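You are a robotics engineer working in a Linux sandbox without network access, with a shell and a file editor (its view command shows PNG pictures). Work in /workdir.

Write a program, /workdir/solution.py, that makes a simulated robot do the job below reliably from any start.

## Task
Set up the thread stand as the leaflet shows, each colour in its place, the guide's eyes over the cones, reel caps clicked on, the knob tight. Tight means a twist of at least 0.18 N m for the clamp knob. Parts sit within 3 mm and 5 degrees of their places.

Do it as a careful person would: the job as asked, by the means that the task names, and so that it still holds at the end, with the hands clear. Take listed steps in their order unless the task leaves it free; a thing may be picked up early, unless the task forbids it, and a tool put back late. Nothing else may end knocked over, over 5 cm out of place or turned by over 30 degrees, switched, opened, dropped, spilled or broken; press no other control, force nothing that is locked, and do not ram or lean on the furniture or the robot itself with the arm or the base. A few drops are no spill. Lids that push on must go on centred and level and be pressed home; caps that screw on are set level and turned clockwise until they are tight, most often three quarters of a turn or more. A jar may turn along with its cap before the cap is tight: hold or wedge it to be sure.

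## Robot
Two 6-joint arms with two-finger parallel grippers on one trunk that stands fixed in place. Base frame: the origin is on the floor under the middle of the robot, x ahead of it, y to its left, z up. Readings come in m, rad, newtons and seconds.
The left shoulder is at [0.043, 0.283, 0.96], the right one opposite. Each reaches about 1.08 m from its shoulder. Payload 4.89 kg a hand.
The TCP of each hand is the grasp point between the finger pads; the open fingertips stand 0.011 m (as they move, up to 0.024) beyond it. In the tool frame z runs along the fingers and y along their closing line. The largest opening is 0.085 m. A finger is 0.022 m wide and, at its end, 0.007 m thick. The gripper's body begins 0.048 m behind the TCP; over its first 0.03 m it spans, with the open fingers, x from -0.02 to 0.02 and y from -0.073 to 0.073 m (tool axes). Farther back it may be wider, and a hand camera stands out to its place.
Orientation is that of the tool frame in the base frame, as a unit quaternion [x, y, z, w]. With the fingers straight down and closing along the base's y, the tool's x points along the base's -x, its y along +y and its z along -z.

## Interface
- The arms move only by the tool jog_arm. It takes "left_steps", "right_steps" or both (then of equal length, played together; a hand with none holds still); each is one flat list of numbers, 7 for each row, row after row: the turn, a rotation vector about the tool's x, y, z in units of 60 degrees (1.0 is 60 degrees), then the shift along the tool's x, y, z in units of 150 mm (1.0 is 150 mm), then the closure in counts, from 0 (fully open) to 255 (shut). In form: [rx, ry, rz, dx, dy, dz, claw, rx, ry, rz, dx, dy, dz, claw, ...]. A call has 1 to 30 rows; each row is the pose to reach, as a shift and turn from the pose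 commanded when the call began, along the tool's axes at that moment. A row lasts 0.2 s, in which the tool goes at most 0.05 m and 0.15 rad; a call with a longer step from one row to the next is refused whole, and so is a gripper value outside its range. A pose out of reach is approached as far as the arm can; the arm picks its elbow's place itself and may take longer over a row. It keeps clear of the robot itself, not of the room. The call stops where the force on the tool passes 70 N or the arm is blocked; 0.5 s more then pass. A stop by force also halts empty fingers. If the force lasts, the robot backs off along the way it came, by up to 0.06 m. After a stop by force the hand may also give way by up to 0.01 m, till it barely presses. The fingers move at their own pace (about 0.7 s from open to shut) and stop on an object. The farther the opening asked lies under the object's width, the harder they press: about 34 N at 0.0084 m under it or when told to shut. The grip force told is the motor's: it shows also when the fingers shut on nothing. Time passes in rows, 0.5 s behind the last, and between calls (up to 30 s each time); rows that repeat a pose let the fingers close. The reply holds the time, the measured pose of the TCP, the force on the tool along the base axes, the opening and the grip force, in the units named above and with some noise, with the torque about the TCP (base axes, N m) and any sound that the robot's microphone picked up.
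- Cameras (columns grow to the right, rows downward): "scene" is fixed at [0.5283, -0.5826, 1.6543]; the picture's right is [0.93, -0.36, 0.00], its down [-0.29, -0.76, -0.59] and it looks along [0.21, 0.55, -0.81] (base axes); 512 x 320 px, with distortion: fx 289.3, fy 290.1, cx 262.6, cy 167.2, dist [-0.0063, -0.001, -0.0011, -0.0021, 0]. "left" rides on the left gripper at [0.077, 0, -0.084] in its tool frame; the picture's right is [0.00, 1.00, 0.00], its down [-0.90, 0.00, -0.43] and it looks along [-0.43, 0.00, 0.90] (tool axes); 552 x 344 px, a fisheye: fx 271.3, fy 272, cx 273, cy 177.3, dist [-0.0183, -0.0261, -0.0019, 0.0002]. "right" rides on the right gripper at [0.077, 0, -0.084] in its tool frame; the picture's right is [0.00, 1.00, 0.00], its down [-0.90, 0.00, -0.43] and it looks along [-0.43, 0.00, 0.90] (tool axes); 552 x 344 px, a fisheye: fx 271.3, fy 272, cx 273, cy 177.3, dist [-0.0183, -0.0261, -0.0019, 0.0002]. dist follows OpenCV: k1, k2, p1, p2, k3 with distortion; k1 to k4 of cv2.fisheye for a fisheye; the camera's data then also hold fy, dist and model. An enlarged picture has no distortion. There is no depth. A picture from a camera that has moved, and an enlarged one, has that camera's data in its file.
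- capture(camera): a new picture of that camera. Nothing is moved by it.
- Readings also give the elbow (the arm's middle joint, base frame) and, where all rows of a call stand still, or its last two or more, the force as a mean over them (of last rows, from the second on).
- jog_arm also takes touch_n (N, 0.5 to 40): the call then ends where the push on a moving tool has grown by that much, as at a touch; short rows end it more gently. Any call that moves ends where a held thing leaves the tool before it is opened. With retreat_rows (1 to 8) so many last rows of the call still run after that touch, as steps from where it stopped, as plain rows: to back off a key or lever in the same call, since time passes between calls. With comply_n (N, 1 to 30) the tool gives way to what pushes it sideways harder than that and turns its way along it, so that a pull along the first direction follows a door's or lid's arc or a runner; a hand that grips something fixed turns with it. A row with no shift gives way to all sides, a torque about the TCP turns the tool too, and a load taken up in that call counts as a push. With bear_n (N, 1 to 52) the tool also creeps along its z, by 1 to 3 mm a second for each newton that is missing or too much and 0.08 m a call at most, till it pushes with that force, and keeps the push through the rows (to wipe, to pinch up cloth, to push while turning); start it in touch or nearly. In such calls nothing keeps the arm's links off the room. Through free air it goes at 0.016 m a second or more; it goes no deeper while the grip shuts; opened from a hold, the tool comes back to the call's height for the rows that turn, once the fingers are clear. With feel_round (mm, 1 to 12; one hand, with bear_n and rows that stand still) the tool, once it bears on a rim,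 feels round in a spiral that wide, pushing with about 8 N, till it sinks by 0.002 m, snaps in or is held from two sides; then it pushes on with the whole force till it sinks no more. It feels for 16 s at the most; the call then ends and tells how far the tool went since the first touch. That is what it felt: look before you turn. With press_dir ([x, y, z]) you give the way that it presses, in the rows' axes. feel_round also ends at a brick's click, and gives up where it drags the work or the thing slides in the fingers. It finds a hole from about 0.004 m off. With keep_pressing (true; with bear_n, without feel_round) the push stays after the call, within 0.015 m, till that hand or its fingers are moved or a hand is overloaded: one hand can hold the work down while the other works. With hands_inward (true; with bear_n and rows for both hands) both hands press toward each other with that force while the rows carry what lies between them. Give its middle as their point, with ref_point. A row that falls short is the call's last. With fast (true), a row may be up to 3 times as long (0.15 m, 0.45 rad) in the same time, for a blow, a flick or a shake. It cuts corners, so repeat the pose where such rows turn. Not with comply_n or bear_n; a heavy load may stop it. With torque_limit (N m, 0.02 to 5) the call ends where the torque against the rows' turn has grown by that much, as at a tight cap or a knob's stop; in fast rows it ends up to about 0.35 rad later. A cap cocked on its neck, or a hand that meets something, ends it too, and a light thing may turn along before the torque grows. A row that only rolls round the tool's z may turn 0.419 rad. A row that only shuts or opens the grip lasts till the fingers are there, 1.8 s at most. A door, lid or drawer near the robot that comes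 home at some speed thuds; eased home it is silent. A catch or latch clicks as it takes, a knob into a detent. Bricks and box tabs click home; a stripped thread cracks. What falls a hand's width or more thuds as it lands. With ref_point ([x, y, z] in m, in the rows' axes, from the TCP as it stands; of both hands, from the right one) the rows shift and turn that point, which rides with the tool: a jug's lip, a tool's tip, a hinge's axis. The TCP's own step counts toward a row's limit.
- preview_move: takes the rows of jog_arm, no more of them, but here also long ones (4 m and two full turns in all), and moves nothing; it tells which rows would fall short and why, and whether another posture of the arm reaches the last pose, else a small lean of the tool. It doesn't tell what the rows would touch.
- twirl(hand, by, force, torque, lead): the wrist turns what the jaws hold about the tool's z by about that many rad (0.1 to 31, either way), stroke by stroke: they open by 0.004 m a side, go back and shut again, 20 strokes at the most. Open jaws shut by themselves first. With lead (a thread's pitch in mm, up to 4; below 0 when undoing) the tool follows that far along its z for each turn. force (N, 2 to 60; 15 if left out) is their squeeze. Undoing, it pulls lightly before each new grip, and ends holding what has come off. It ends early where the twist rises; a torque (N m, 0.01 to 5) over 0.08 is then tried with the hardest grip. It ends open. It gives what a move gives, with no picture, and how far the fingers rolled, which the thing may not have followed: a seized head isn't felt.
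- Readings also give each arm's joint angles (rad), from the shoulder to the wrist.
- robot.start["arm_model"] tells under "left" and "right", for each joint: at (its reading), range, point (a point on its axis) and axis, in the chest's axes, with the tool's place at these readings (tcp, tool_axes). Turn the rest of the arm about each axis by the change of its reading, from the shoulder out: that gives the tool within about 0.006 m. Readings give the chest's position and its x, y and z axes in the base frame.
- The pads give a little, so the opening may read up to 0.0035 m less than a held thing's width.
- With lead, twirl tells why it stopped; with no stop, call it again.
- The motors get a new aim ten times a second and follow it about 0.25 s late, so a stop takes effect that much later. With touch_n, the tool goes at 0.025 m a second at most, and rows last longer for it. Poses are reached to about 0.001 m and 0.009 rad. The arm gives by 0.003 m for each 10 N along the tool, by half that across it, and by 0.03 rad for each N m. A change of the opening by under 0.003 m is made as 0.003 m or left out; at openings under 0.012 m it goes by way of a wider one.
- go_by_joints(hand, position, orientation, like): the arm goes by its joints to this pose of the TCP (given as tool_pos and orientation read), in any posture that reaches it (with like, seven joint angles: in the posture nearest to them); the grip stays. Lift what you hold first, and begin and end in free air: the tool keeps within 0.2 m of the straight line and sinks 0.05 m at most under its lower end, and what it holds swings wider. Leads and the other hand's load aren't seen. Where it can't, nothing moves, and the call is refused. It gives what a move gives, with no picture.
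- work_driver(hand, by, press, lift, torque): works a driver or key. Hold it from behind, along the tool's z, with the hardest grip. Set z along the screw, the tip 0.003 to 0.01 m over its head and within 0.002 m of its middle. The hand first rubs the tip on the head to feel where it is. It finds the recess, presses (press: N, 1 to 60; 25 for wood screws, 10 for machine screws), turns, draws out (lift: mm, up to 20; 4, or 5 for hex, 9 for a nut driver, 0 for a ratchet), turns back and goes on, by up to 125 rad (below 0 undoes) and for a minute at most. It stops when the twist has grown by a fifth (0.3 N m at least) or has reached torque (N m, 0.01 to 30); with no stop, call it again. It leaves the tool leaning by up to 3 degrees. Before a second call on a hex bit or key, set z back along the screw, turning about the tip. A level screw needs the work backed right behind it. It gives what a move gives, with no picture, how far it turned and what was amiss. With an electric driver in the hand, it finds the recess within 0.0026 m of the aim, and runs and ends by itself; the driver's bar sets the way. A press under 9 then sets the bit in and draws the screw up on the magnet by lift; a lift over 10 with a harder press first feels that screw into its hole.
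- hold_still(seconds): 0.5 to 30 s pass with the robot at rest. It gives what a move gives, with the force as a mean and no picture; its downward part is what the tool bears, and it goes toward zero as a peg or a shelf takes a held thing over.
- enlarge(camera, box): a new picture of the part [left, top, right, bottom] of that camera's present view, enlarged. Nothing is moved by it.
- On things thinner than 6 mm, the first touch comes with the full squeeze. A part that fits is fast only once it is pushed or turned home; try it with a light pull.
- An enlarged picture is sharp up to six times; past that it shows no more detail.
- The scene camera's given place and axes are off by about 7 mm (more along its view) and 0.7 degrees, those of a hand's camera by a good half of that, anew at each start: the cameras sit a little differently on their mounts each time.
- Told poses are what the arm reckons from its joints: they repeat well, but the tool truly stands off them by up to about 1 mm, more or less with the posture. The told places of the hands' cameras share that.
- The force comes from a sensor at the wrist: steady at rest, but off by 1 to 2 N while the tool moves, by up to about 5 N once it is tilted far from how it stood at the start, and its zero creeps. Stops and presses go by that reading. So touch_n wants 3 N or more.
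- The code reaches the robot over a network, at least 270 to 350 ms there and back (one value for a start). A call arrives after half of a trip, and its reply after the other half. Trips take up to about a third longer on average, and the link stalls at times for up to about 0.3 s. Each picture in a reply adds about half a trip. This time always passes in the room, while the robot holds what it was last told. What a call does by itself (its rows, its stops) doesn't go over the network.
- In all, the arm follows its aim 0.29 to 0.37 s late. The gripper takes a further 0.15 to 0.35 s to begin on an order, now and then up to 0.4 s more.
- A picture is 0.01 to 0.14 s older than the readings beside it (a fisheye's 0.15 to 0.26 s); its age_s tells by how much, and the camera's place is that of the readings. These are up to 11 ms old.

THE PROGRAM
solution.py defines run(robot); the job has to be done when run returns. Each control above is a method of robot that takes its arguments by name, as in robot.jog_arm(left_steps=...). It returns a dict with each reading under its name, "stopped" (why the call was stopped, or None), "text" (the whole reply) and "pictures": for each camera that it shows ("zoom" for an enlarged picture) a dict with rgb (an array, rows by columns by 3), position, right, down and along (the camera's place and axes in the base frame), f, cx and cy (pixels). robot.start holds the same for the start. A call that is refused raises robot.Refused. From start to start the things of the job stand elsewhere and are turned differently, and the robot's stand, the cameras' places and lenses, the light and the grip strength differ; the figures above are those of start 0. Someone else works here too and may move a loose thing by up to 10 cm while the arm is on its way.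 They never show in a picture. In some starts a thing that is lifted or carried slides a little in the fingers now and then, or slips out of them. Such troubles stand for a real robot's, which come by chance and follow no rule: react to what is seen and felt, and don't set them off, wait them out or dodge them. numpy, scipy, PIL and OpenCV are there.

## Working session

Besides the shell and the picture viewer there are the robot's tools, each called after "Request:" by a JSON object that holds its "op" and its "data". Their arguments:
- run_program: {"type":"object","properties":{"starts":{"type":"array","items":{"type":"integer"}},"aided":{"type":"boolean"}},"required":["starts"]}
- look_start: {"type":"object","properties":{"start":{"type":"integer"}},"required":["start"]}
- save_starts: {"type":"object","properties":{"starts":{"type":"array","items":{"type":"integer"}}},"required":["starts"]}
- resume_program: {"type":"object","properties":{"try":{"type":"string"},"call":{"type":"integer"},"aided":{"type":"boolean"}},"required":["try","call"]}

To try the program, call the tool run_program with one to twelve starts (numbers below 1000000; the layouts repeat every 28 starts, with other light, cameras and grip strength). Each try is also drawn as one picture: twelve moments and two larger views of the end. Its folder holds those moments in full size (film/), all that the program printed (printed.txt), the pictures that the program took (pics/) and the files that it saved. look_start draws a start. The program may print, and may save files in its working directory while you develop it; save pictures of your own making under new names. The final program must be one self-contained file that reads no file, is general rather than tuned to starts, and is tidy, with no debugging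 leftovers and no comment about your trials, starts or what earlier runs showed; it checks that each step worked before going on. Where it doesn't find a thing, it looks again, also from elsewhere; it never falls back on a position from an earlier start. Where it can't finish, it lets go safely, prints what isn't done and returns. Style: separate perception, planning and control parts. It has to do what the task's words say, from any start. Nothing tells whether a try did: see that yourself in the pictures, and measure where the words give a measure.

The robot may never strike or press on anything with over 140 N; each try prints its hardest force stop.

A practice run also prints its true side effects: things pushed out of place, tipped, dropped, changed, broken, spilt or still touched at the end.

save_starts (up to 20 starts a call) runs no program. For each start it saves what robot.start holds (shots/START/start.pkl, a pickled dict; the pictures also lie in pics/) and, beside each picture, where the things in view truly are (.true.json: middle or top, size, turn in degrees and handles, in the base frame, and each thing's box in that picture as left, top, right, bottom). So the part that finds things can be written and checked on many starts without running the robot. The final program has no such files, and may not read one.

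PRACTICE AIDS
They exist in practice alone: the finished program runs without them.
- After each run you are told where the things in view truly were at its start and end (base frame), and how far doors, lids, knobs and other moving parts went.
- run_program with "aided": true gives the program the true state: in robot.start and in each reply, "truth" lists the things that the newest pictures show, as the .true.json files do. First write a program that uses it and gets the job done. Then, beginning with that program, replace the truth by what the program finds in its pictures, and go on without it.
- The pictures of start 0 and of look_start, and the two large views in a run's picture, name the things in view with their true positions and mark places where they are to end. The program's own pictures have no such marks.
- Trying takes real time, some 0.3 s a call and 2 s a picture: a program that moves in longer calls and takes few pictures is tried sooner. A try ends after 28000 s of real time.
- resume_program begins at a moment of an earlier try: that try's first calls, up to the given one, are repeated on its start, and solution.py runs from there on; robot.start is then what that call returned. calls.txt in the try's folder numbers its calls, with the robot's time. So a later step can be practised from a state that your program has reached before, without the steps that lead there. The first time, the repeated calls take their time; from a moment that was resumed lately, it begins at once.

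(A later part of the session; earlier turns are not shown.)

Request:
{"op": "run_program", "data": {"starts": [231,232,233,234,235,236,237,238,239,240,241,242], "aided": false}}

```text
start 231: the program ran to its end; ended at 994 s after 398 calls; force stops 0; side effects: none; picture: runs/044_start231/film.png
truly, at the start (base frame, m): thread stand base middle [0.798, 0.05, 0.782], turned -87.0 degrees; cone holder middle [0.697, 0.295, 0.765], turned 79.0 degrees; cone holder middle [0.866, 0.457, 0.765], turned 133.0 degrees; cone holder middle [0.674, 0.401, 0.765], turned -107.0 degrees; red overlock cone middle [1.031, 0.382, 0.796], turned -123.0 degrees; yellow overlock cone middle [0.784, 0.333, 0.796], turned -157.0 degrees; blue overlock cone middle [0.957, -0.004, 0.796], turned -13.0 degrees; green cotton reel middle [0.824, -0.346, 0.767], turned 122.0 degrees; purple cotton reel middle [0.604, -0.226, 0.767], turned 41.0 degrees; pin cushion middle [0.955, -0.284, 0.758], turned 137.0 degrees; guide mast middle [0.787, -0.154, 0.849], turned -96.0 degrees; thread guide middle [0.652, -0.076, 0.747], turned 87.0 degrees; reel cap middle [0.767, -0.326, 0.748], turned -178.0 degrees; reel cap middle [0.668, -0.336, 0.748], turned 8.0 degrees; clamp knob middle [0.866, -0.219, 0.752], turned -109.0 degrees; mast block middle [0.787, -0.154, 0.756], turned -96.0 degrees
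truly, at the end (base frame, m): thread stand base middle [0.798, 0.05, 0.782], turned -87.0 degrees; cone holder middle [0.806, 0.051, 0.779], turned -59.0 degrees; cone holder middle [0.811, -0.039, 0.779], turned 106.0 degrees; cone holder middle [0.801, 0.14, 0.779], turned -124.0 degrees; red overlock cone middle [0.801, 0.14, 0.814], turned -139.0 degrees; yellow overlock cone middle [0.806, 0.05, 0.814], turned 166.0 degrees; blue overlock cone middle [0.812, -0.039, 0.814], turned -30.0 degrees; green cotton reel middle [0.74, 0.146, 0.781], turned 95.0 degrees; purple cotton reel middle [0.743, 0.092, 0.781], turned 83.0 degrees; pin cushion middle [0.753, -0.038, 0.772], turned 140.0 degrees; guide mast middle [0.856, 0.053, 0.857], turned -87.0 degrees; thread guide middle [0.832, 0.052, 0.941], turned -87.0 degrees; reel cap middle [0.74, 0.147, 0.817], turned 175.0 degrees; reel cap middle [0.743, 0.092, 0.817], turned 8.0 degrees; clamp knob middle [0.856, 0.053, 0.96], turned -130.0 degrees
cap: the fingers did not close on the cap
The thread stand is set up.

start 232: the program ran to its end; ended at 966 s after 377 calls; force stops 0; side effects: none; picture: runs/044_start232/film.png
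truly, at the start (base frame, m): thread stand base middle [0.85, 0.023, 0.782], turned -176.0 degrees; cone holder middle [0.638, 0.186, 0.765], turned 148.0 degrees; cone holder middle [0.746, 0.2, 0.765], turned -158.0 degrees; cone holder middle [0.955, 0.288, 0.765], turned 106.0 degrees; red overlock cone middle [0.721, 0.314, 0.796], turned 68.0 degrees; yellow overlock cone middle [0.987, 0.411, 0.796], turned -113.0 degrees; blue overlock cone middle [0.845, 0.176, 0.796], turned -53.0 degrees; green cotton reel middle [0.782, -0.419, 0.767], turned 170.0 degrees; purple cotton reel middle [0.742, -0.272, 0.767], turned 169.0 degrees; pin cushion middle [0.706, -0.135, 0.758], turned -101.0 degrees; guide mast middle [0.965, -0.233, 0.849], turned -123.0 degrees; thread guide middle [0.627, 0.025, 0.747], turned -92.0 degrees; reel cap middle [0.676, -0.29, 0.748], turned 172.0 degrees; reel cap middle [0.636, -0.158, 0.748], turned -92.0 degrees; clamp knob middle [0.626, -0.275, 0.752], turned -101.0 degrees
truly, at the end (base frame, m): thread stand base middle [0.85, 0.023, 0.782], turned -176.0 degrees; cone holder middle [0.851, 0.015, 0.779], turned -67.0 degrees; cone holder middle [0.76, 0.009, 0.779], turned 176.0 degrees; cone holder middle [0.941, 0.021, 0.779], turned 80.0 degrees; red overlock cone middle [0.941, 0.021, 0.814], turned 32.0 degrees; yellow overlock cone middle [0.85, 0.015, 0.814], turned -169.0 degrees; blue overlock cone middle [0.76, 0.008, 0.814], turned -51.0 degrees; green cotton reel middle [0.946, 0.081, 0.781], turned 152.0 degrees; purple cotton reel middle [0.892, 0.078, 0.781], turned 162.0 degrees; pin cushion middle [0.761, 0.068, 0.772], turned -158.0 degrees; guide mast middle [0.854, -0.035, 0.857], turned -176.0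 degrees; thread guide middle [0.852, -0.011, 0.941], turned -176.0 degrees; reel cap middle [0.946, 0.082, 0.817], turned 176.0 degrees; reel cap middle [0.891, 0.078, 0.817], turned -48.0 degrees; clamp knob middle [0.854, -0.035, 0.96], turned -103.0 degrees
holder: something has been moved
The thread stand is set up.

start 233: the program ran to its end; ended at 1060 s after 409 calls; force stops 0; side effects: none; picture: runs/044_start233/film.png
truly, at the start (base frame, m): thread stand base middle [0.817, -0.023, 0.782], turned 92.0 degrees; cone holder middle [0.895, 0.236, 0.765], turned 127.0 degrees; cone holder middle [0.653, 0.165, 0.765], turned -71.0 degrees; cone holder middle [0.661, 0.31, 0.765], turned -137.0 degrees; red overlock cone middle [0.761, 0.369, 0.796], turned -118.0 degrees; yellow overlock cone middle [0.776, 0.484, 0.796], turned -51.0 degrees; blue overlock cone middle [1.049, 0.358, 0.796], turned -167.0 degrees; green cotton reel middle [0.662, -0.451, 0.767], turned -108.0 degrees; purple cotton reel middle [0.973, -0.005, 0.767], turned 168.0 degrees; pin cushion middle [0.916, -0.316, 0.758], turned 23.0 degrees; guide mast middle [0.794, -0.237, 0.849], turned -64.0 degrees; thread guide middle [0.655, -0.143, 0.747], turned 104.0 degrees; reel cap middle [0.661, -0.292, 0.748], turned -121.0 degrees; reel cap middle [0.827, -0.334, 0.748], turned 80.0 degrees; clamp knob middle [0.979, -0.42, 0.752], turned -163.0 degrees
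truly, at the end (base frame, m): thread stand base middle [0.817, -0.023, 0.782], turned 92.0 degrees; cone holder middle [0.806, 0.066, 0.779], turned 116.0 degrees; cone holder middle [0.811, -0.113, 0.779], turned -119.0 degrees; cone holder middle [0.809, -0.023, 0.779], turned -62.0 degrees; red overlock cone middle [0.811, -0.114, 0.814], turned -156.0 degrees; yellow overlock cone middle [0.81, -0.023, 0.814], turned -69.0 degrees; blue overlock cone middle [0.807, 0.067, 0.814], turned 175.0 degrees; green cotton reel middle [0.871, -0.121, 0.781], turned -116.0 degrees; purple cotton reel middle [0.87, -0.067, 0.781], turned 160.0 degrees; pin cushion middle [0.864, 0.063, 0.772], turned 110.0 degrees; guide mast middle [0.759, -0.025, 0.857], turned 93.0 degrees; thread guide middle [0.782, -0.024, 0.941], turned 92.0 degrees; reel cap middle [0.87, -0.067, 0.817], turned -72.0 degrees; reel cap middle [0.871, -0.122, 0.817], turned 81.0 degrees; clamp knob middle [0.759, -0.025, 0.96], turned 116.0 degrees
cushion: the right arm was stopped: stopped in row 28 (right hand): the held thing left the tool; the commanded pose is now the measured one
The thread stand is set up.

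start 234: the program ran to its end; ended at 963 s after 404 calls; force stops 0; side effects: none; picture: runs/044_start234/film.png
truly, at the start (base frame, m): thread stand base middle [0.786, -0.003, 0.782], turned -91.0 degrees; cone holder middle [0.721, 0.247, 0.765], turned -100.0 degrees; cone holder middle [0.869, 0.403, 0.765], turned 16.0 degrees; cone holder middle [0.636, 0.164, 0.765], turned -92.0 degrees; red overlock cone middle [0.64, 0.314, 0.796], turned -5.0 degrees; yellow overlock cone middle [0.844, 0.227, 0.796], turned 41.0 degrees; blue overlock cone middle [0.778, 0.468, 0.796], turned 47.0 degrees; green cotton reel middle [0.999, -0.423, 0.767], turned 1.0 degrees; purple cotton reel middle [0.646, -0.2, 0.767], turned -126.0 degrees; pin cushion middle [0.692, -0.354, 0.758], turned 116.0 degrees; guide mast middle [0.937, -0.227, 0.849], turned -106.0 degrees; thread guide middle [0.628, -0.033, 0.747], turned -94.0 degrees; reel cap middle [0.815, -0.326, 0.748], turned 158.0 degrees; reel cap middle [0.839, -0.233, 0.748], turned -5.0 degrees; clamp knob middle [0.943, -0.017, 0.752], turned -4.0 degrees
truly, at the end (base frame, m): thread stand base middle [0.786, -0.003, 0.782], turned -91.0 degrees; cone holder middle [0.792, -0.094, 0.779], turned -123.0 degrees; cone holder middle [0.794, -0.004, 0.779], turned -136.0 degrees; cone holder middle [0.796, 0.086, 0.779], turned -92.0 degrees; red overlock cone middle [0.796, 0.086, 0.814], turned -17.0 degrees; yellow overlock cone middle [0.794, -0.005, 0.814], turned 43.0 degrees; blue overlock cone middle [0.792, -0.094, 0.814], turned 15.0 degrees; green cotton reel middle [0.737, 0.098, 0.781], turned -10.0 degrees; purple cotton reel middle [0.735, 0.043, 0.781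], turned -86.0 degrees; pin cushion middle [0.734, -0.088, 0.772], turned 124.0 degrees; guide mast middle [0.844, -0.005, 0.857], turned -89.0 degrees; thread guide middle [0.821, -0.004, 0.941], turned -91.0 degrees; reel cap middle [0.737, 0.098, 0.817], turned 148.0 degrees; reel cap middle [0.735, 0.043, 0.817], turned -17.0 degrees; clamp knob middle [0.844, -0.005, 0.96], turned -106.0 degrees
holder: something has been moved
The thread stand is set up.

start 235: the program ran to its end; ended at 1345 s after 499 calls; force stops 0; side effects: none; picture: runs/044_start235/film.png
truly, at the start (base frame, m): thread stand base middle [0.853, 0.013, 0.782], turned 79.0 degrees; cone holder middle [0.684, 0.156, 0.765], turned 89.0 degrees; cone holder middle [0.63, 0.254, 0.765], turned 30.0 degrees; cone holder middle [0.865, 0.368, 0.765], turned -20.0 degrees; red overlock cone middle [0.973, 0.359, 0.796], turned -49.0 degrees; yellow overlock cone middle [0.935, 0.243, 0.796], turned -135.0 degrees; blue overlock cone middle [0.724, 0.313, 0.796], turned -84.0 degrees; green cotton reel middle [0.706, -0.444, 0.767], turned -100.0 degrees; purple cotton reel middle [0.874, -0.237, 0.767], turned -18.0 degrees; pin cushion middle [0.824, -0.387, 0.758], turned -94.0 degrees; guide mast middle [0.981, -0.222, 0.849], turned -112.0 degrees; thread guide middle [0.662, -0.025, 0.747], turned 81.0 degrees; reel cap middle [0.736, -0.234, 0.748], turned -138.0 degrees; reel cap middle [0.794, -0.236, 0.748], turned 15.0 degrees; clamp knob middle [0.598, -0.207, 0.752], turned -116.0 degrees
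truly, at the end (base frame, m): thread stand base middle [0.853, 0.013, 0.782], turned 79.0 degrees; cone holder middle [0.828, -0.074, 0.779], turned 88.0 degrees; cone holder middle [0.845, 0.014, 0.779], turned -130.0 degrees; cone holder middle [0.863, 0.102, 0.779], turned -52.0 degrees; red overlock cone middle [0.828, -0.074, 0.814], turned -88.0 degrees; yellow overlock cone middle [0.845, 0.014, 0.814], turned -151.0 degrees; blue overlock cone middle [0.863, 0.102, 0.814], turned -95.0 degrees; green cotton reel middle [0.885, -0.096, 0.781], turned -90.0 degrees; purple cotton reel middle [0.896, -0.042, 0.781], turned -29.0 degrees; pin cushion middle [0.918, 0.086, 0.772], turned -76.0 degrees; guide mast middle [0.796, 0.024, 0.857], turned -98.0 degrees; thread guide middle [0.819, 0.02, 0.941], turned 79.0 degrees; reel cap middle [0.895, -0.042, 0.817], turned 106.0 degrees; reel cap middle [0.885, -0.096, 0.817], turned -6.0 degrees; clamp knob middle [0.796, 0.024, 0.96], turned 169.0 degrees
holder: the right arm was stopped: stopped in row 21 (right hand): the held thing left the tool; the commanded pose is now the measured one
red cone: something has been moved
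red cone: the left arm was stopped: stopped in row 5 (left hand): the held thing left the tool; the commanded pose is now the measured one
yellow cone: the left arm was stopped: stopped in row 4 (left hand): the held thing left the tool; the commanded pose is now the measured one
cap: the right arm was stopped: stopped in row 9 (right hand): the held thing left the tool; the commanded pose is now the measured one
The thread stand is set up.

start 236: the program ran to its end; ended at 902 s after 364 calls; force stops 0; side effects: none; picture: runs/044_start236/film.png
truly, at the start (base frame, m): thread stand base middle [0.792, 0.005, 0.782], turned 89.0 degrees; cone holder middle [0.928, 0.23, 0.765], turned -96.0 degrees; cone holder middle [0.848, 0.413, 0.765], turned -117.0 degrees; cone holder middle [0.632, 0.326, 0.765], turned -127.0 degrees; red overlock cone middle [0.951, 0.02, 0.796], turned -119.0 degrees; yellow overlock cone middle [0.96, 0.326, 0.796], turned 63.0 degrees; blue overlock cone middle [0.785, 0.296, 0.796], turned -151.0 degrees; green cotton reel middle [0.868, -0.326, 0.767], turned -20.0 degrees; purple cotton reel middle [0.688, -0.207, 0.767], turned -106.0 degrees; pin cushion middle [0.961, -0.139, 0.758], turned 102.0 degrees; guide mast middle [0.835, -0.207, 0.849], turned -99.0 degrees; thread guide middle [0.633, 0.019, 0.747], turned 83.0 degrees; reel cap middle [0.933, -0.244, 0.748], turned -45.0 degrees; reel cap middle [0.807, -0.472, 0.748], turned -137.0 degrees; clamp knob middle [0.737, -0.397, 0.752], turned -72.0 degrees; mast block middle [0.835, -0.207, 0.756], turned -99.0 degrees
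truly, at the end (base frame, m): thread stand base middle [0.791, 0.005, 0.782], turned 88.0 degrees; cone holder middle [0.786, 0.096, 0.779], turned -117.0 degrees; cone holder middle [0.781, -0.085, 0.779], turned -149.0 degrees; cone holder middle [0.783, 0.005, 0.779], turned -89.0 degrees; red overlock cone middle [0.781, -0.085, 0.814], turned -131.0 degrees; yellow overlock cone middle [0.783, 0.005, 0.814], turned -79.0 degrees; blue overlock cone middle [0.786, 0.095, 0.814], turned -163.0 degrees; green cotton reel middle [0.84, -0.096, 0.781], turned -51.0 degrees; purple cotton reel middle [0.842, -0.041, 0.781], turned -117.0 degrees; pin cushion middle [0.844, 0.089, 0.772], turned -20.0 degrees; guide mast middle [0.733, 0.007, 0.857], turned -91.0 degrees; thread guide middle [0.757, 0.006, 0.941], turned 88.0 degrees; reel cap middle [0.842, -0.041, 0.817], turned -48.0 degrees; reel cap middle [0.84, -0.096, 0.817], turned -141.0 degrees; clamp knob middle [0.733, 0.007, 0.96], turned -50.0 degrees
The thread stand is set up.

start 237: the program ran to its end; ended at 910 s after 378 calls; force stops 0; side effects: none; picture: runs/044_start237/film.png
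truly, at the start (base frame, m): thread stand base middle [0.789, 0.029, 0.782], turned -86.0 degrees; cone holder middle [0.661, 0.295, 0.765], turned 53.0 degrees; cone holder middle [1.071, 0.363, 0.765], turned 150.0 degrees; cone holder middle [0.839, 0.298, 0.765], turned -70.0 degrees; red overlock cone middle [0.922, 0.192, 0.796], turned 90.0 degrees; yellow overlock cone middle [0.744, 0.461, 0.796], turned 163.0 degrees; blue overlock cone middle [0.944, 0.289, 0.796], turned -49.0 degrees; green cotton reel middle [0.749, -0.404, 0.767], turned -104.0 degrees; purple cotton reel middle [0.849, -0.284, 0.767], turned -5.0 degrees; pin cushion middle [0.633, -0.247, 0.758], turned -75.0 degrees; guide mast middle [0.87, -0.185, 0.849], turned -75.0 degrees; thread guide middle [0.643, 0.073, 0.747], turned -90.0 degrees; reel cap middle [1.014, -0.278, 0.748], turned -76.0 degrees; reel cap middle [0.776, -0.206, 0.748], turned -79.0 degrees; clamp knob middle [0.599, -0.095, 0.752], turned 85.0 degrees
truly, at the end (base frame, m): thread stand base middle [0.789, 0.029, 0.782], turned -86.0 degrees; cone holder middle [0.79, 0.119, 0.779], turned 37.0 degrees; cone holder middle [0.804, -0.06, 0.779], turned 135.0 degrees; cone holder middle [0.797, 0.029, 0.779], turned 154.0 degrees; red overlock cone middle [0.79, 0.119, 0.814], turned 85.0 degrees; yellow overlock cone middle [0.797, 0.03, 0.814], turned 118.0 degrees; blue overlock cone middle [0.804, -0.06, 0.814], turned -75.0 degrees; green cotton reel middle [0.73, 0.124, 0.781], turned -120.0 degrees; purple cotton reel middle [0.734, 0.07, 0.781], turned -1.0 degrees; pin cushion middle [0.745, -0.06, 0.772], turned -71.0 degrees; guide mast middle [0.846, 0.033, 0.857], turned -86.0 degrees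; thread guide middle [0.823, 0.032, 0.941], turned -86.0 degrees; reel cap middle [0.734, 0.07, 0.817], turned -31.0 degrees; reel cap middle [0.729, 0.124, 0.817], turned -94.0 degrees; clamp knob middle [0.846, 0.033, 0.96], turned 27.0 degrees
The thread stand is set up.

start 238: the program ran to its end; ended at 925 s after 378 calls; force stops 0; side effects: none; picture: runs/044_start238/film.png
truly, at the start (base frame, m): thread stand base middle [0.805, 0.159, 0.782], turned -94.0 degrees; cone holder middle [1.034, 0.464, 0.765], turned 118.0 degrees; cone holder middle [0.635, 0.378, 0.765], turned 29.0 degrees; cone holder middle [0.933, 0.363, 0.765], turned 107.0 degrees; red overlock cone middle [0.708, 0.583, 0.796], turned -7.0 degrees; yellow overlock cone middle [0.841, 0.44, 0.796], turned 69.0 degrees; blue overlock cone middle [0.616, 0.288, 0.796], turned 2.0 degrees; green cotton reel middle [0.754, -0.32, 0.767], turned 92.0 degrees; purple cotton reel middle [0.873, -0.036, 0.767], turned 63.0 degrees; pin cushion middle [0.625, -0.124, 0.758], turned 23.0 degrees; guide mast middle [0.76, -0.172, 0.849], turned -61.0 degrees; thread guide middle [0.648, 0.118, 0.747], turned -80.0 degrees; reel cap middle [0.617, -0.319, 0.748], turned -37.0 degrees; reel cap middle [0.769, -0.078, 0.748], turned 39.0 degrees; clamp knob middle [0.879, -0.105, 0.752], turned -39.0 degrees; mast block middle [0.76, -0.172, 0.756], turned -61.0 degrees
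truly, at the end (base frame, m): thread stand base middle [0.804, 0.159, 0.782], turned -94.0 degrees; cone holder middle [0.806, 0.069, 0.779], turned 104.0 degrees; cone holder middle [0.813, 0.158, 0.779], turned -144.0 degrees; cone holder middle [0.818, 0.248, 0.779], turned 83.0 degrees; red overlock cone middle [0.818, 0.249, 0.814], turned -40.0 degrees; yellow overlock cone middle [0.812, 0.158, 0.814], turned 55.0 degrees; blue overlock cone middle [0.806, 0.068, 0.814], turned -12.0 degrees; green cotton reel middle [0.759, 0.262, 0.781], turned 119.0 degrees; purple cotton reel middle [0.756, 0.207, 0.781], turned 79.0 degrees; pin cushion middle [0.748, 0.077, 0.772], turned 40.0 degrees; guide mast middle [0.862, 0.155, 0.857], turned -91.0 degrees; thread guide middle [0.839, 0.156, 0.941], turned -94.0 degrees; reel cap middle [0.755, 0.207, 0.817], turned -11.0 degrees; reel cap middle [0.759, 0.262, 0.817], turned 74.0 degrees; clamp knob middle [0.862, 0.155, 0.96], turned 14.0 degrees
The thread stand is set up.

start 239: the program ran to its end; ended at 1022 s after 404 calls; force stops 0; side effects: none; picture: runs/044_start239/film.png
truly, at the start (base frame, m): thread stand base middle [0.872, -0.032, 0.782], turned 113.0 degrees; cone holder middle [0.665, 0.092, 0.765], turned -10.0 degrees; cone holder middle [0.949, 0.182, 0.765], turned 76.0 degrees; cone holder middle [0.724, 0.332, 0.765], turned 55.0 degrees; red overlock cone middle [0.62, 0.233, 0.796], turned 6.0 degrees; yellow overlock cone middle [0.762, 0.2, 0.796], turned 8.0 degrees; blue overlock cone middle [0.897, 0.387, 0.796], turned 170.0 degrees; green cotton reel middle [0.708, -0.518, 0.767], turned 89.0 degrees; purple cotton reel middle [0.93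, -0.475, 0.767], turned 62.0 degrees; pin cushion middle [0.794, -0.387, 0.758], turned -61.0 degrees; guide mast middle [0.885, -0.356, 0.849], turned -94.0 degrees; thread guide middle [0.672, -0.116, 0.747], turned 77.0 degrees; reel cap middle [0.978, -0.245, 0.748], turned 93.0 degrees; reel cap middle [0.853, -0.499, 0.748], turned 116.0 degrees; clamp knob middle [0.724, -0.261, 0.752], turned -5.0 degrees
truly, at the end (base frame, m): thread stand base middle [0.871, -0.032, 0.782], turned 113.0 degrees; cone holder middle [0.899, -0.118, 0.779], turned -27.0 degrees; cone holder middle [0.864, -0.035, 0.779], turned -12.0 degrees; cone holder middle [0.829, 0.048, 0.779], turned 57.0 degrees; red overlock cone middle [0.899, -0.118, 0.814], turned -21.0 degrees; yellow overlock cone middle [0.864, -0.034, 0.814], turned -69.0 degrees; blue overlock cone middle [0.828, 0.048, 0.814], turned 143.0 degrees; green cotton reel middle [0.959, -0.104, 0.781], turned 131.0 degrees; purple cotton reel middle [0.937, -0.053, 0.781], turned 96.0 degrees; pin cushion middle [0.885, 0.066, 0.772], turned -127.0 degrees; guide mast middle [0.818, -0.055, 0.857], turned -66.0 degrees; thread guide middle [0.84, -0.046, 0.941], turned 113.0 degrees; reel cap middle [0.958, -0.104, 0.817], turned 108.0 degrees; reel cap middle [0.937, -0.053, 0.817], turned 158.0 degrees; clamp knob middle [0.818, -0.055, 0.96], turned 50.0 degrees
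green reel: the green reel is not where it was
The thread stand is set up.

start 240: the program ran to its end; ended at 1037 s after 414 calls; force stops 0; side effects: none; picture: runs/044_start240/film.png
truly, at the start (base frame, m): thread stand base middle [0.807, 0.043, 0.782], turned -86.0 degrees; cone holder middle [0.947, 0.126, 0.765], turned 19.0 degrees; cone holder middle [0.656, 0.418, 0.765], turned 85.0 degrees; cone holder middle [0.866, 0.336, 0.765], turned -49.0 degrees; red overlock cone middle [0.725, 0.297, 0.796], turned -3.0 degrees; yellow overlock cone middle [0.792, 0.43, 0.796], turned -63.0 degrees; blue overlock cone middle [0.839, 0.536, 0.796], turned -37.0 degrees; green cotton reel middle [0.634, -0.096, 0.767], turned 93.0 degrees; purple cotton reel middle [0.628, -0.305, 0.767], turned 73.0 degrees; pin cushion middle [0.614, -0.244, 0.758], turned 95.0 degrees; guide mast middle [0.781, -0.192, 0.849], turned -98.0 degrees; thread guide middle [0.632, 0.07, 0.747], turned -109.0 degrees; reel cap middle [0.679, -0.18, 0.748], turned -105.0 degrees; reel cap middle [0.974, -0.311, 0.748], turned 44.0 degrees; clamp knob middle [0.901, -0.283, 0.752], turned -107.0 degrees; mast block middle [0.781, -0.192, 0.756], turned -98.0 degrees
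truly, at the end (base frame, m): thread stand base middle [0.806, 0.043, 0.782], turned -85.0 degrees; cone holder middle [0.822, -0.046, 0.779], turned 14.0 degrees; cone holder middle [0.807, 0.133, 0.779], turned 60.0 degrees; cone holder middle [0.815, 0.044, 0.779], turned 180.0 degrees; red overlock cone middle [0.807, 0.134, 0.814], turned -19.0 degrees; yellow overlock cone middle [0.814, 0.044, 0.814], turned -108.0 degrees; blue overlock cone middle [0.821, -0.046, 0.814], turned -85.0 degrees; green cotton reel middle [0.747, 0.138, 0.781], turned 97.0 degrees; purple cotton reel middle [0.751, 0.084, 0.781], turned 67.0 degrees; pin cushion middle [0.763, -0.046, 0.772], turned 100.0 degrees; guide mast middle [0.864, 0.048, 0.857], turned -85.0 degrees; thread guide middle [0.841, 0.046, 0.941], turned -85.0 degrees; reel cap middle [0.746, 0.138, 0.817], turned -81.0 degrees; reel cap middle [0.751, 0.083, 0.817], turned 39.0 degrees; clamp knob middle [0.864, 0.048, 0.96], turned -108.0 degrees
blue cone: the left arm was stopped: stopped in row 1 (left hand): the held thing left the tool; the commanded pose is now the measured one
The thread stand is set up.

start 241: the program ran to its end; ended at 990 s after 413 calls; force stops 0; side effects: none; picture: runs/044_start241/film.png
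truly, at the start (base frame, m): thread stand base middle [0.805, 0.003, 0.782], turned -93.0 degrees; cone holder middle [0.751, 0.211, 0.765], turned -41.0 degrees; cone holder middle [0.955, 0.413, 0.765], turned 86.0 degrees; cone holder middle [0.645, 0.338, 0.765], turned -44.0 degrees; red overlock cone middle [0.873, 0.258, 0.796], turned -126.0 degrees; yellow overlock cone middle [0.811, 0.42, 0.796], turned 63.0 degrees; blue overlock cone middle [0.941, 0.117, 0.796], turned 167.0 degrees; green cotton reel middle [0.609, -0.272, 0.767], turned -172.0 degrees; purple cotton reel middle [0.613, -0.114, 0.767], turned 144.0 degrees; pin cushion middle [0.785, -0.187, 0.758], turned -71.0 degrees; guide mast middle [0.899, -0.197, 0.849], turned -89.0 degrees; thread guide middle [0.626, 0.035, 0.747], turned -75.0 degrees; reel cap middle [0.931, -0.406, 0.748], turned 10.0 degrees; reel cap middle [0.817, -0.341, 0.748], turned -147.0 degrees; clamp knob middle [0.669, -0.452, 0.752], turned 29.0 degrees; mast block middle [0.899, -0.197, 0.756], turned -89.0 degrees
truly, at the end (base frame, m): thread stand base middle [0.804, 0.003, 0.782], turned -93.0 degrees; cone holder middle [0.817, 0.092, 0.779], turned -44.0 degrees; cone holder middle [0.808, -0.088, 0.779], turned 53.0 degrees; cone holder middle [0.813, 0.002, 0.779], turned 163.0 degrees; red overlock cone middle [0.817, 0.093, 0.814], turned -139.0 degrees; yellow overlock cone middle [0.812, 0.002, 0.814], turned 50.0 degrees; blue overlock cone middle [0.808, -0.088, 0.814], turned 154.0 degrees; green cotton reel middle [0.758, 0.105, 0.781], turned -165.0 degrees; purple cotton reel middle [0.754, 0.05, 0.781], turned 171.0 degrees; pin cushion middle [0.75, -0.08, 0.772], turned -123.0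 degrees; guide mast middle [0.862, 0.0, 0.857], turned -93.0 degrees; thread guide middle [0.839, 0.001, 0.941], turned -93.0 degrees; reel cap middle [0.757, 0.105, 0.817], turned 6.0 degrees; reel cap middle [0.755, 0.05, 0.817], turned -148.0 degrees; clamp knob middle [0.862, 0.0, 0.96], turned 48.0 degrees
The thread stand is set up.

start 242: the program ran to its end; ended at 875 s after 356 calls; force stops 0; side effects: none; picture: runs/044_start242/film.png
truly, at the start (base frame, m): thread stand base middle [0.816, -0.074, 0.782], turned -90.0 degrees; cone holder middle [0.645, 0.308, 0.765], turned -27.0 degrees; cone holder middle [0.863, 0.245, 0.765], turned 45.0 degrees; cone holder middle [0.91, 0.141, 0.765], turned 72.0 degrees; red overlock cone middle [0.658, 0.092, 0.796], turned 88.0 degrees; yellow overlock cone middle [0.958, 0.339, 0.796], turned -156.0 degrees; blue overlock cone middle [0.984, 0.043, 0.796], turned 71.0 degrees; green cotton reel middle [0.694, -0.581, 0.767], turned 68.0 degrees; purple cotton reel middle [0.849, -0.397, 0.767], turned -18.0 degrees; pin cushion middle [0.953, -0.264, 0.758], turned -88.0 degrees; guide mast middle [0.84, -0.278, 0.849], turned -101.0 degrees; thread guide middle [0.621, -0.095, 0.747], turned -76.0 degrees; reel cap middle [0.74, -0.316, 0.748], turned 62.0 degrees; reel cap middle [0.756, -0.385, 0.748], turned 9.0 degrees; clamp knob middle [0.763, -0.508, 0.752], turned -7.0 degrees; mast block middle [0.84, -0.278, 0.756], turned -101.0 degrees
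truly, at the end (base frame, m): thread stand base middle [0.816, -0.074, 0.782], turned -90.0 degrees; cone holder middle [0.824, 0.016, 0.779], turned -47.0 degrees; cone holder middle [0.824, -0.074, 0.779], turned 174.0 degrees; cone holder middle [0.824, -0.164, 0.779], turned 42.0 degrees; red overlock cone middle [0.824, 0.016, 0.814], turned 88.0 degrees; yellow overlock cone middle [0.824, -0.074, 0.814], turned -176.0 degrees; blue overlock cone middle [0.825, -0.165, 0.814], turned 65.0 degrees; green cotton reel middle [0.764, 0.026, 0.781], turned 68.0 degrees; purple cotton reel middle [0.764, -0.029, 0.781], turned -9.0 degrees; pin cushion middle [0.766, -0.159, 0.772], turned -85.0 degrees; guide mast middle [0.874, -0.074, 0.857], turned -88.0 degrees; thread guide middle [0.85, -0.074, 0.941], turned -90.0 degrees; reel cap middle [0.764, -0.029, 0.817], turned 52.0 degrees; reel cap middle [0.764, 0.026, 0.817], turned 9.0 degrees; clamp knob middle [0.874, -0.074, 0.96], turned 18.0 degrees
The thread stand is set up.
```

```bash
cd /workdir; cmp solution.py tmp/final_v4.py && echo same; cat tmp/endcheck.py; python tmp/endcheck.py <<'E'
231 798 50 -87 806 51 811 -39 801 140 801 140 806 50 812 -39 740 146 743 92 753 -38 856 53 832 52 740 147 743 92 856 53 -87 -87
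232 850 23 -176 851 15 760 9 941 21 941 21 850 15 760 8 946 81 892 78 761 68 854 -35 852 -11 946 82 891 78 854 -35 -176 -176
233 817 -23 92 806 66 811 -113 809 -23 811 -114 810 -23 807 67 871 -121 870 -67 864 63 759 -25 782 -24 870 -67 871 -122 759 -25 93 92
234 786 -3 -91 792 -94 794 -4 796 86 796 86 794 -5 792 -94 737 98 735 43 734 -88 844 -5 821 -4 737 98 735 43 844 -5 -89 -91
235 853 13 79 828 -74 845 14 863 102 828 -74 845 14 863 102 885 -96 896 -42 918 86 796 24 819 20 895 -42 885 -96 796 24 -98 79
236 791 5 88 786 96 781 -85 783 5 781 -85 783 5 786 95 840 -96 842 -41 844 89 733 7 757 6 842 -41 840 -96 733 7 -91 88
237 789 29 -86 790 119 804 -60 797 29 790 119 797 30 804 -60 730 124 734 70 745 -60 846 33 823 32 734 70 729 124 846 33 -86 -86
238 804 159 -94 806 69 813 158 818 248 818 249 812 158 806 68 759 262 756 207 748 77 862 155 839 156 755 207 759 262 862 155 -91 -94
239 871 -32 113 899 -118 864 -35 829 48 899 -118 864 -34 828 48 959 -104 937 -53 885 66 818 -55 840 -46 958 -104 937 -53 818 -55 -66 113
240 806 43 -85 822 -46 807 133 815 44 807 134 814 44 821 -46 747 138 751 84 763 -46 864 48 841 46 746 138 751 83 864 48 -85 -85
241 804 3 -93 817 92 808 -88 813 2 817 93 812 2 808 -88 758 105 754 50 750 -80 862 0 839 1 757 105 755 50 862 0 -93 -93
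242 816 -74 -90 824 16 824 -74 824 -164 824 16 824 -74 825 -165 764 26 764 -29 766 -159 874 -74 850 -74 764 -29 764 26 874 -74 -88 -90
E
```

```text
same
"""paste 'name x y z yaw' rows; checks against places in the base frame"""
import numpy as np, sys, re
W={"holder":[(-.09,.008),(0,.008),(.09,.008)],"red":[(-.09,.008)],"yellow":[(0,.008)],"blue":[(.09,.008)],"green":[(-.1,-.052)],"purple":[(-.045,-.052)],
   "cushion":[(.085,-.05)],"mast":[(0,.058)],"guide":[(0,.0345)],"cap":[(-.1,-.052),(-.045,-.052)],"knob":[(0,.058)]}
N=["holder"]*3+["red","yellow","blue","green","purple","cushion","mast","guide","cap","cap","knob"]
for l in sys.stdin:
    v=l.split()
    if not v: continue
    s,v=v[0],np.array(v[1:],float); b=v[:2]/1e3; a=np.radians(v[2]); P=v[3:31].reshape(-1,2)/1e3; ym,yg=v[31:33]
    best=None
    for da in np.radians(np.linspace(-.5,.5,11)):
        R=np.array([[np.cos(a+da),-np.sin(a+da)],[np.sin(a+da),np.cos(a+da)]])
        e=[min(np.linalg.norm((p-b)@R-w) for w in W[n]) for n,p in zip(N,P)]
        if best is None or sum(e)<sum(best): best=e
    print(s,"worst %.1f mm (%s)"%(1e3*max(best),N[int(np.argmax(best))]),"mast %+d guide %+d deg"%((ym-v[2]+90)%180-90,(yg-v[2]+180)%360-180))
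231 worst 0.8 mm (blue) mast +0 guide +0 deg
232 worst 1.2 mm (cushion) mast +0 guide +0 deg
233 worst 1.0 mm (yellow) mast +1 guide +0 deg
234 worst 1.8 mm (yellow) mast +2 guide +0 deg
235 worst 1.0 mm (purple) mast +3 guide +0 deg
236 worst 0.9 mm (holder) mast +1 guide +0 deg
237 worst 0.9 mm (mast) mast +0 guide +0 deg
238 worst 1.1 mm (holder) mast +3 guide +0 deg
239 worst 1.4 mm (cushion) mast +1 guide +0 deg
240 worst 1.1 mm (green) mast +0 guide +0 deg
241 worst 1.2 mm (holder) mast +0 guide +0 deg
242 worst 1.4 mm (blue) mast +2 guide +0 deg
```

```bash
cd /workdir; python -m py_compile solution.py && echo compiled; grep -nE "open\(|truth|pickle|imwrite|np\.load|np\.save|DEV|start [0-9]" solution.py | head -20; ls; ls -d */ | head; ls tries 2>/dev/null | tail -15
```

```text
compiled
__pycache__
dev
pics
runs
shots
solution.py
start0
tmp
__pycache__/
dev/
pics/
runs/
shots/
start0/
tmp/
```

```bash
cd /workdir; ls runs | tail -14; for d in $(ls -d runs/044*); do echo "== $d"; find $d -name printed.txt | sort | while read f; do echo "-- $f"; cat $f | cut -c1-170; done; done | head -220; grep -nE "0\.34|TIGHT|KNOB_T" solution.py | head
```

```text
042_start27
043_start17
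044_start231
044_start232
044_start233
044_start234
044_start235
044_start236
044_start237
044_start238
044_start239
044_start240
044_start241
044_start242
== runs/044_start231
-- runs/044_start231/printed.txt
cap: the fingers did not close on the cap
The thread stand is set up.
== runs/044_start232
-- runs/044_start232/printed.txt
holder: something has been moved
The thread stand is set up.
== runs/044_start233
-- runs/044_start233/printed.txt
cushion: the right arm was stopped: stopped in row 28 (right hand): the held thing left the tool; the commanded pose is now the measured one
The thread stand is set up.
== runs/044_start234
-- runs/044_start234/printed.txt
holder: something has been moved
The thread stand is set up.
== runs/044_start235
-- runs/044_start235/printed.txt
holder: the right arm was stopped: stopped in row 21 (right hand): the held thing left the tool; the commanded pose is now the measured one
red cone: something has been moved
red cone: the left arm was stopped: stopped in row 5 (left hand): the held thing left the tool; the commanded pose is now the measured one
yellow cone: the left arm was stopped: stopped in row 4 (left hand): the held thing left the tool; the commanded pose is now the measured one
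cap: the right arm was stopped: stopped in row 9 (right hand): the held thing left the tool; the commanded pose is now the measured one
The thread stand is set up.
== runs/044_start236
-- runs/044_start236/printed.txt
The thread stand is set up.
== runs/044_start237
-- runs/044_start237/printed.txt
The thread stand is set up.
== runs/044_start238
-- runs/044_start238/printed.txt
The thread stand is set up.
== runs/044_start239
-- runs/044_start239/printed.txt
green reel: the green reel is not where it was
The thread stand is set up.
== runs/044_start240
-- runs/044_start240/printed.txt
blue cone: the left arm was stopped: stopped in row 1 (left hand): the held thing left the tool; the commanded pose is now the measured one
The thread stand is set up.
== runs/044_start241
-- runs/044_start241/printed.txt
The thread stand is set up.
== runs/044_start242
-- runs/044_start242/printed.txt
The thread stand is set up.
1944:TIGHT, GENTLE = 0.34, 0.07  # N m: what the knob is tightened with, and what cannot loosen it
2019:            for distance in (0.34, 0.38, 0.42, 0.46):
2417:        turned, limit = 0.0, 0.55 * TIGHT
2418:        while not (binding and arm.wrench(axis, -20 * DEG, TIGHT)):
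2420:                limit = min(limit + 0.1 * TIGHT, TIGHT)
```

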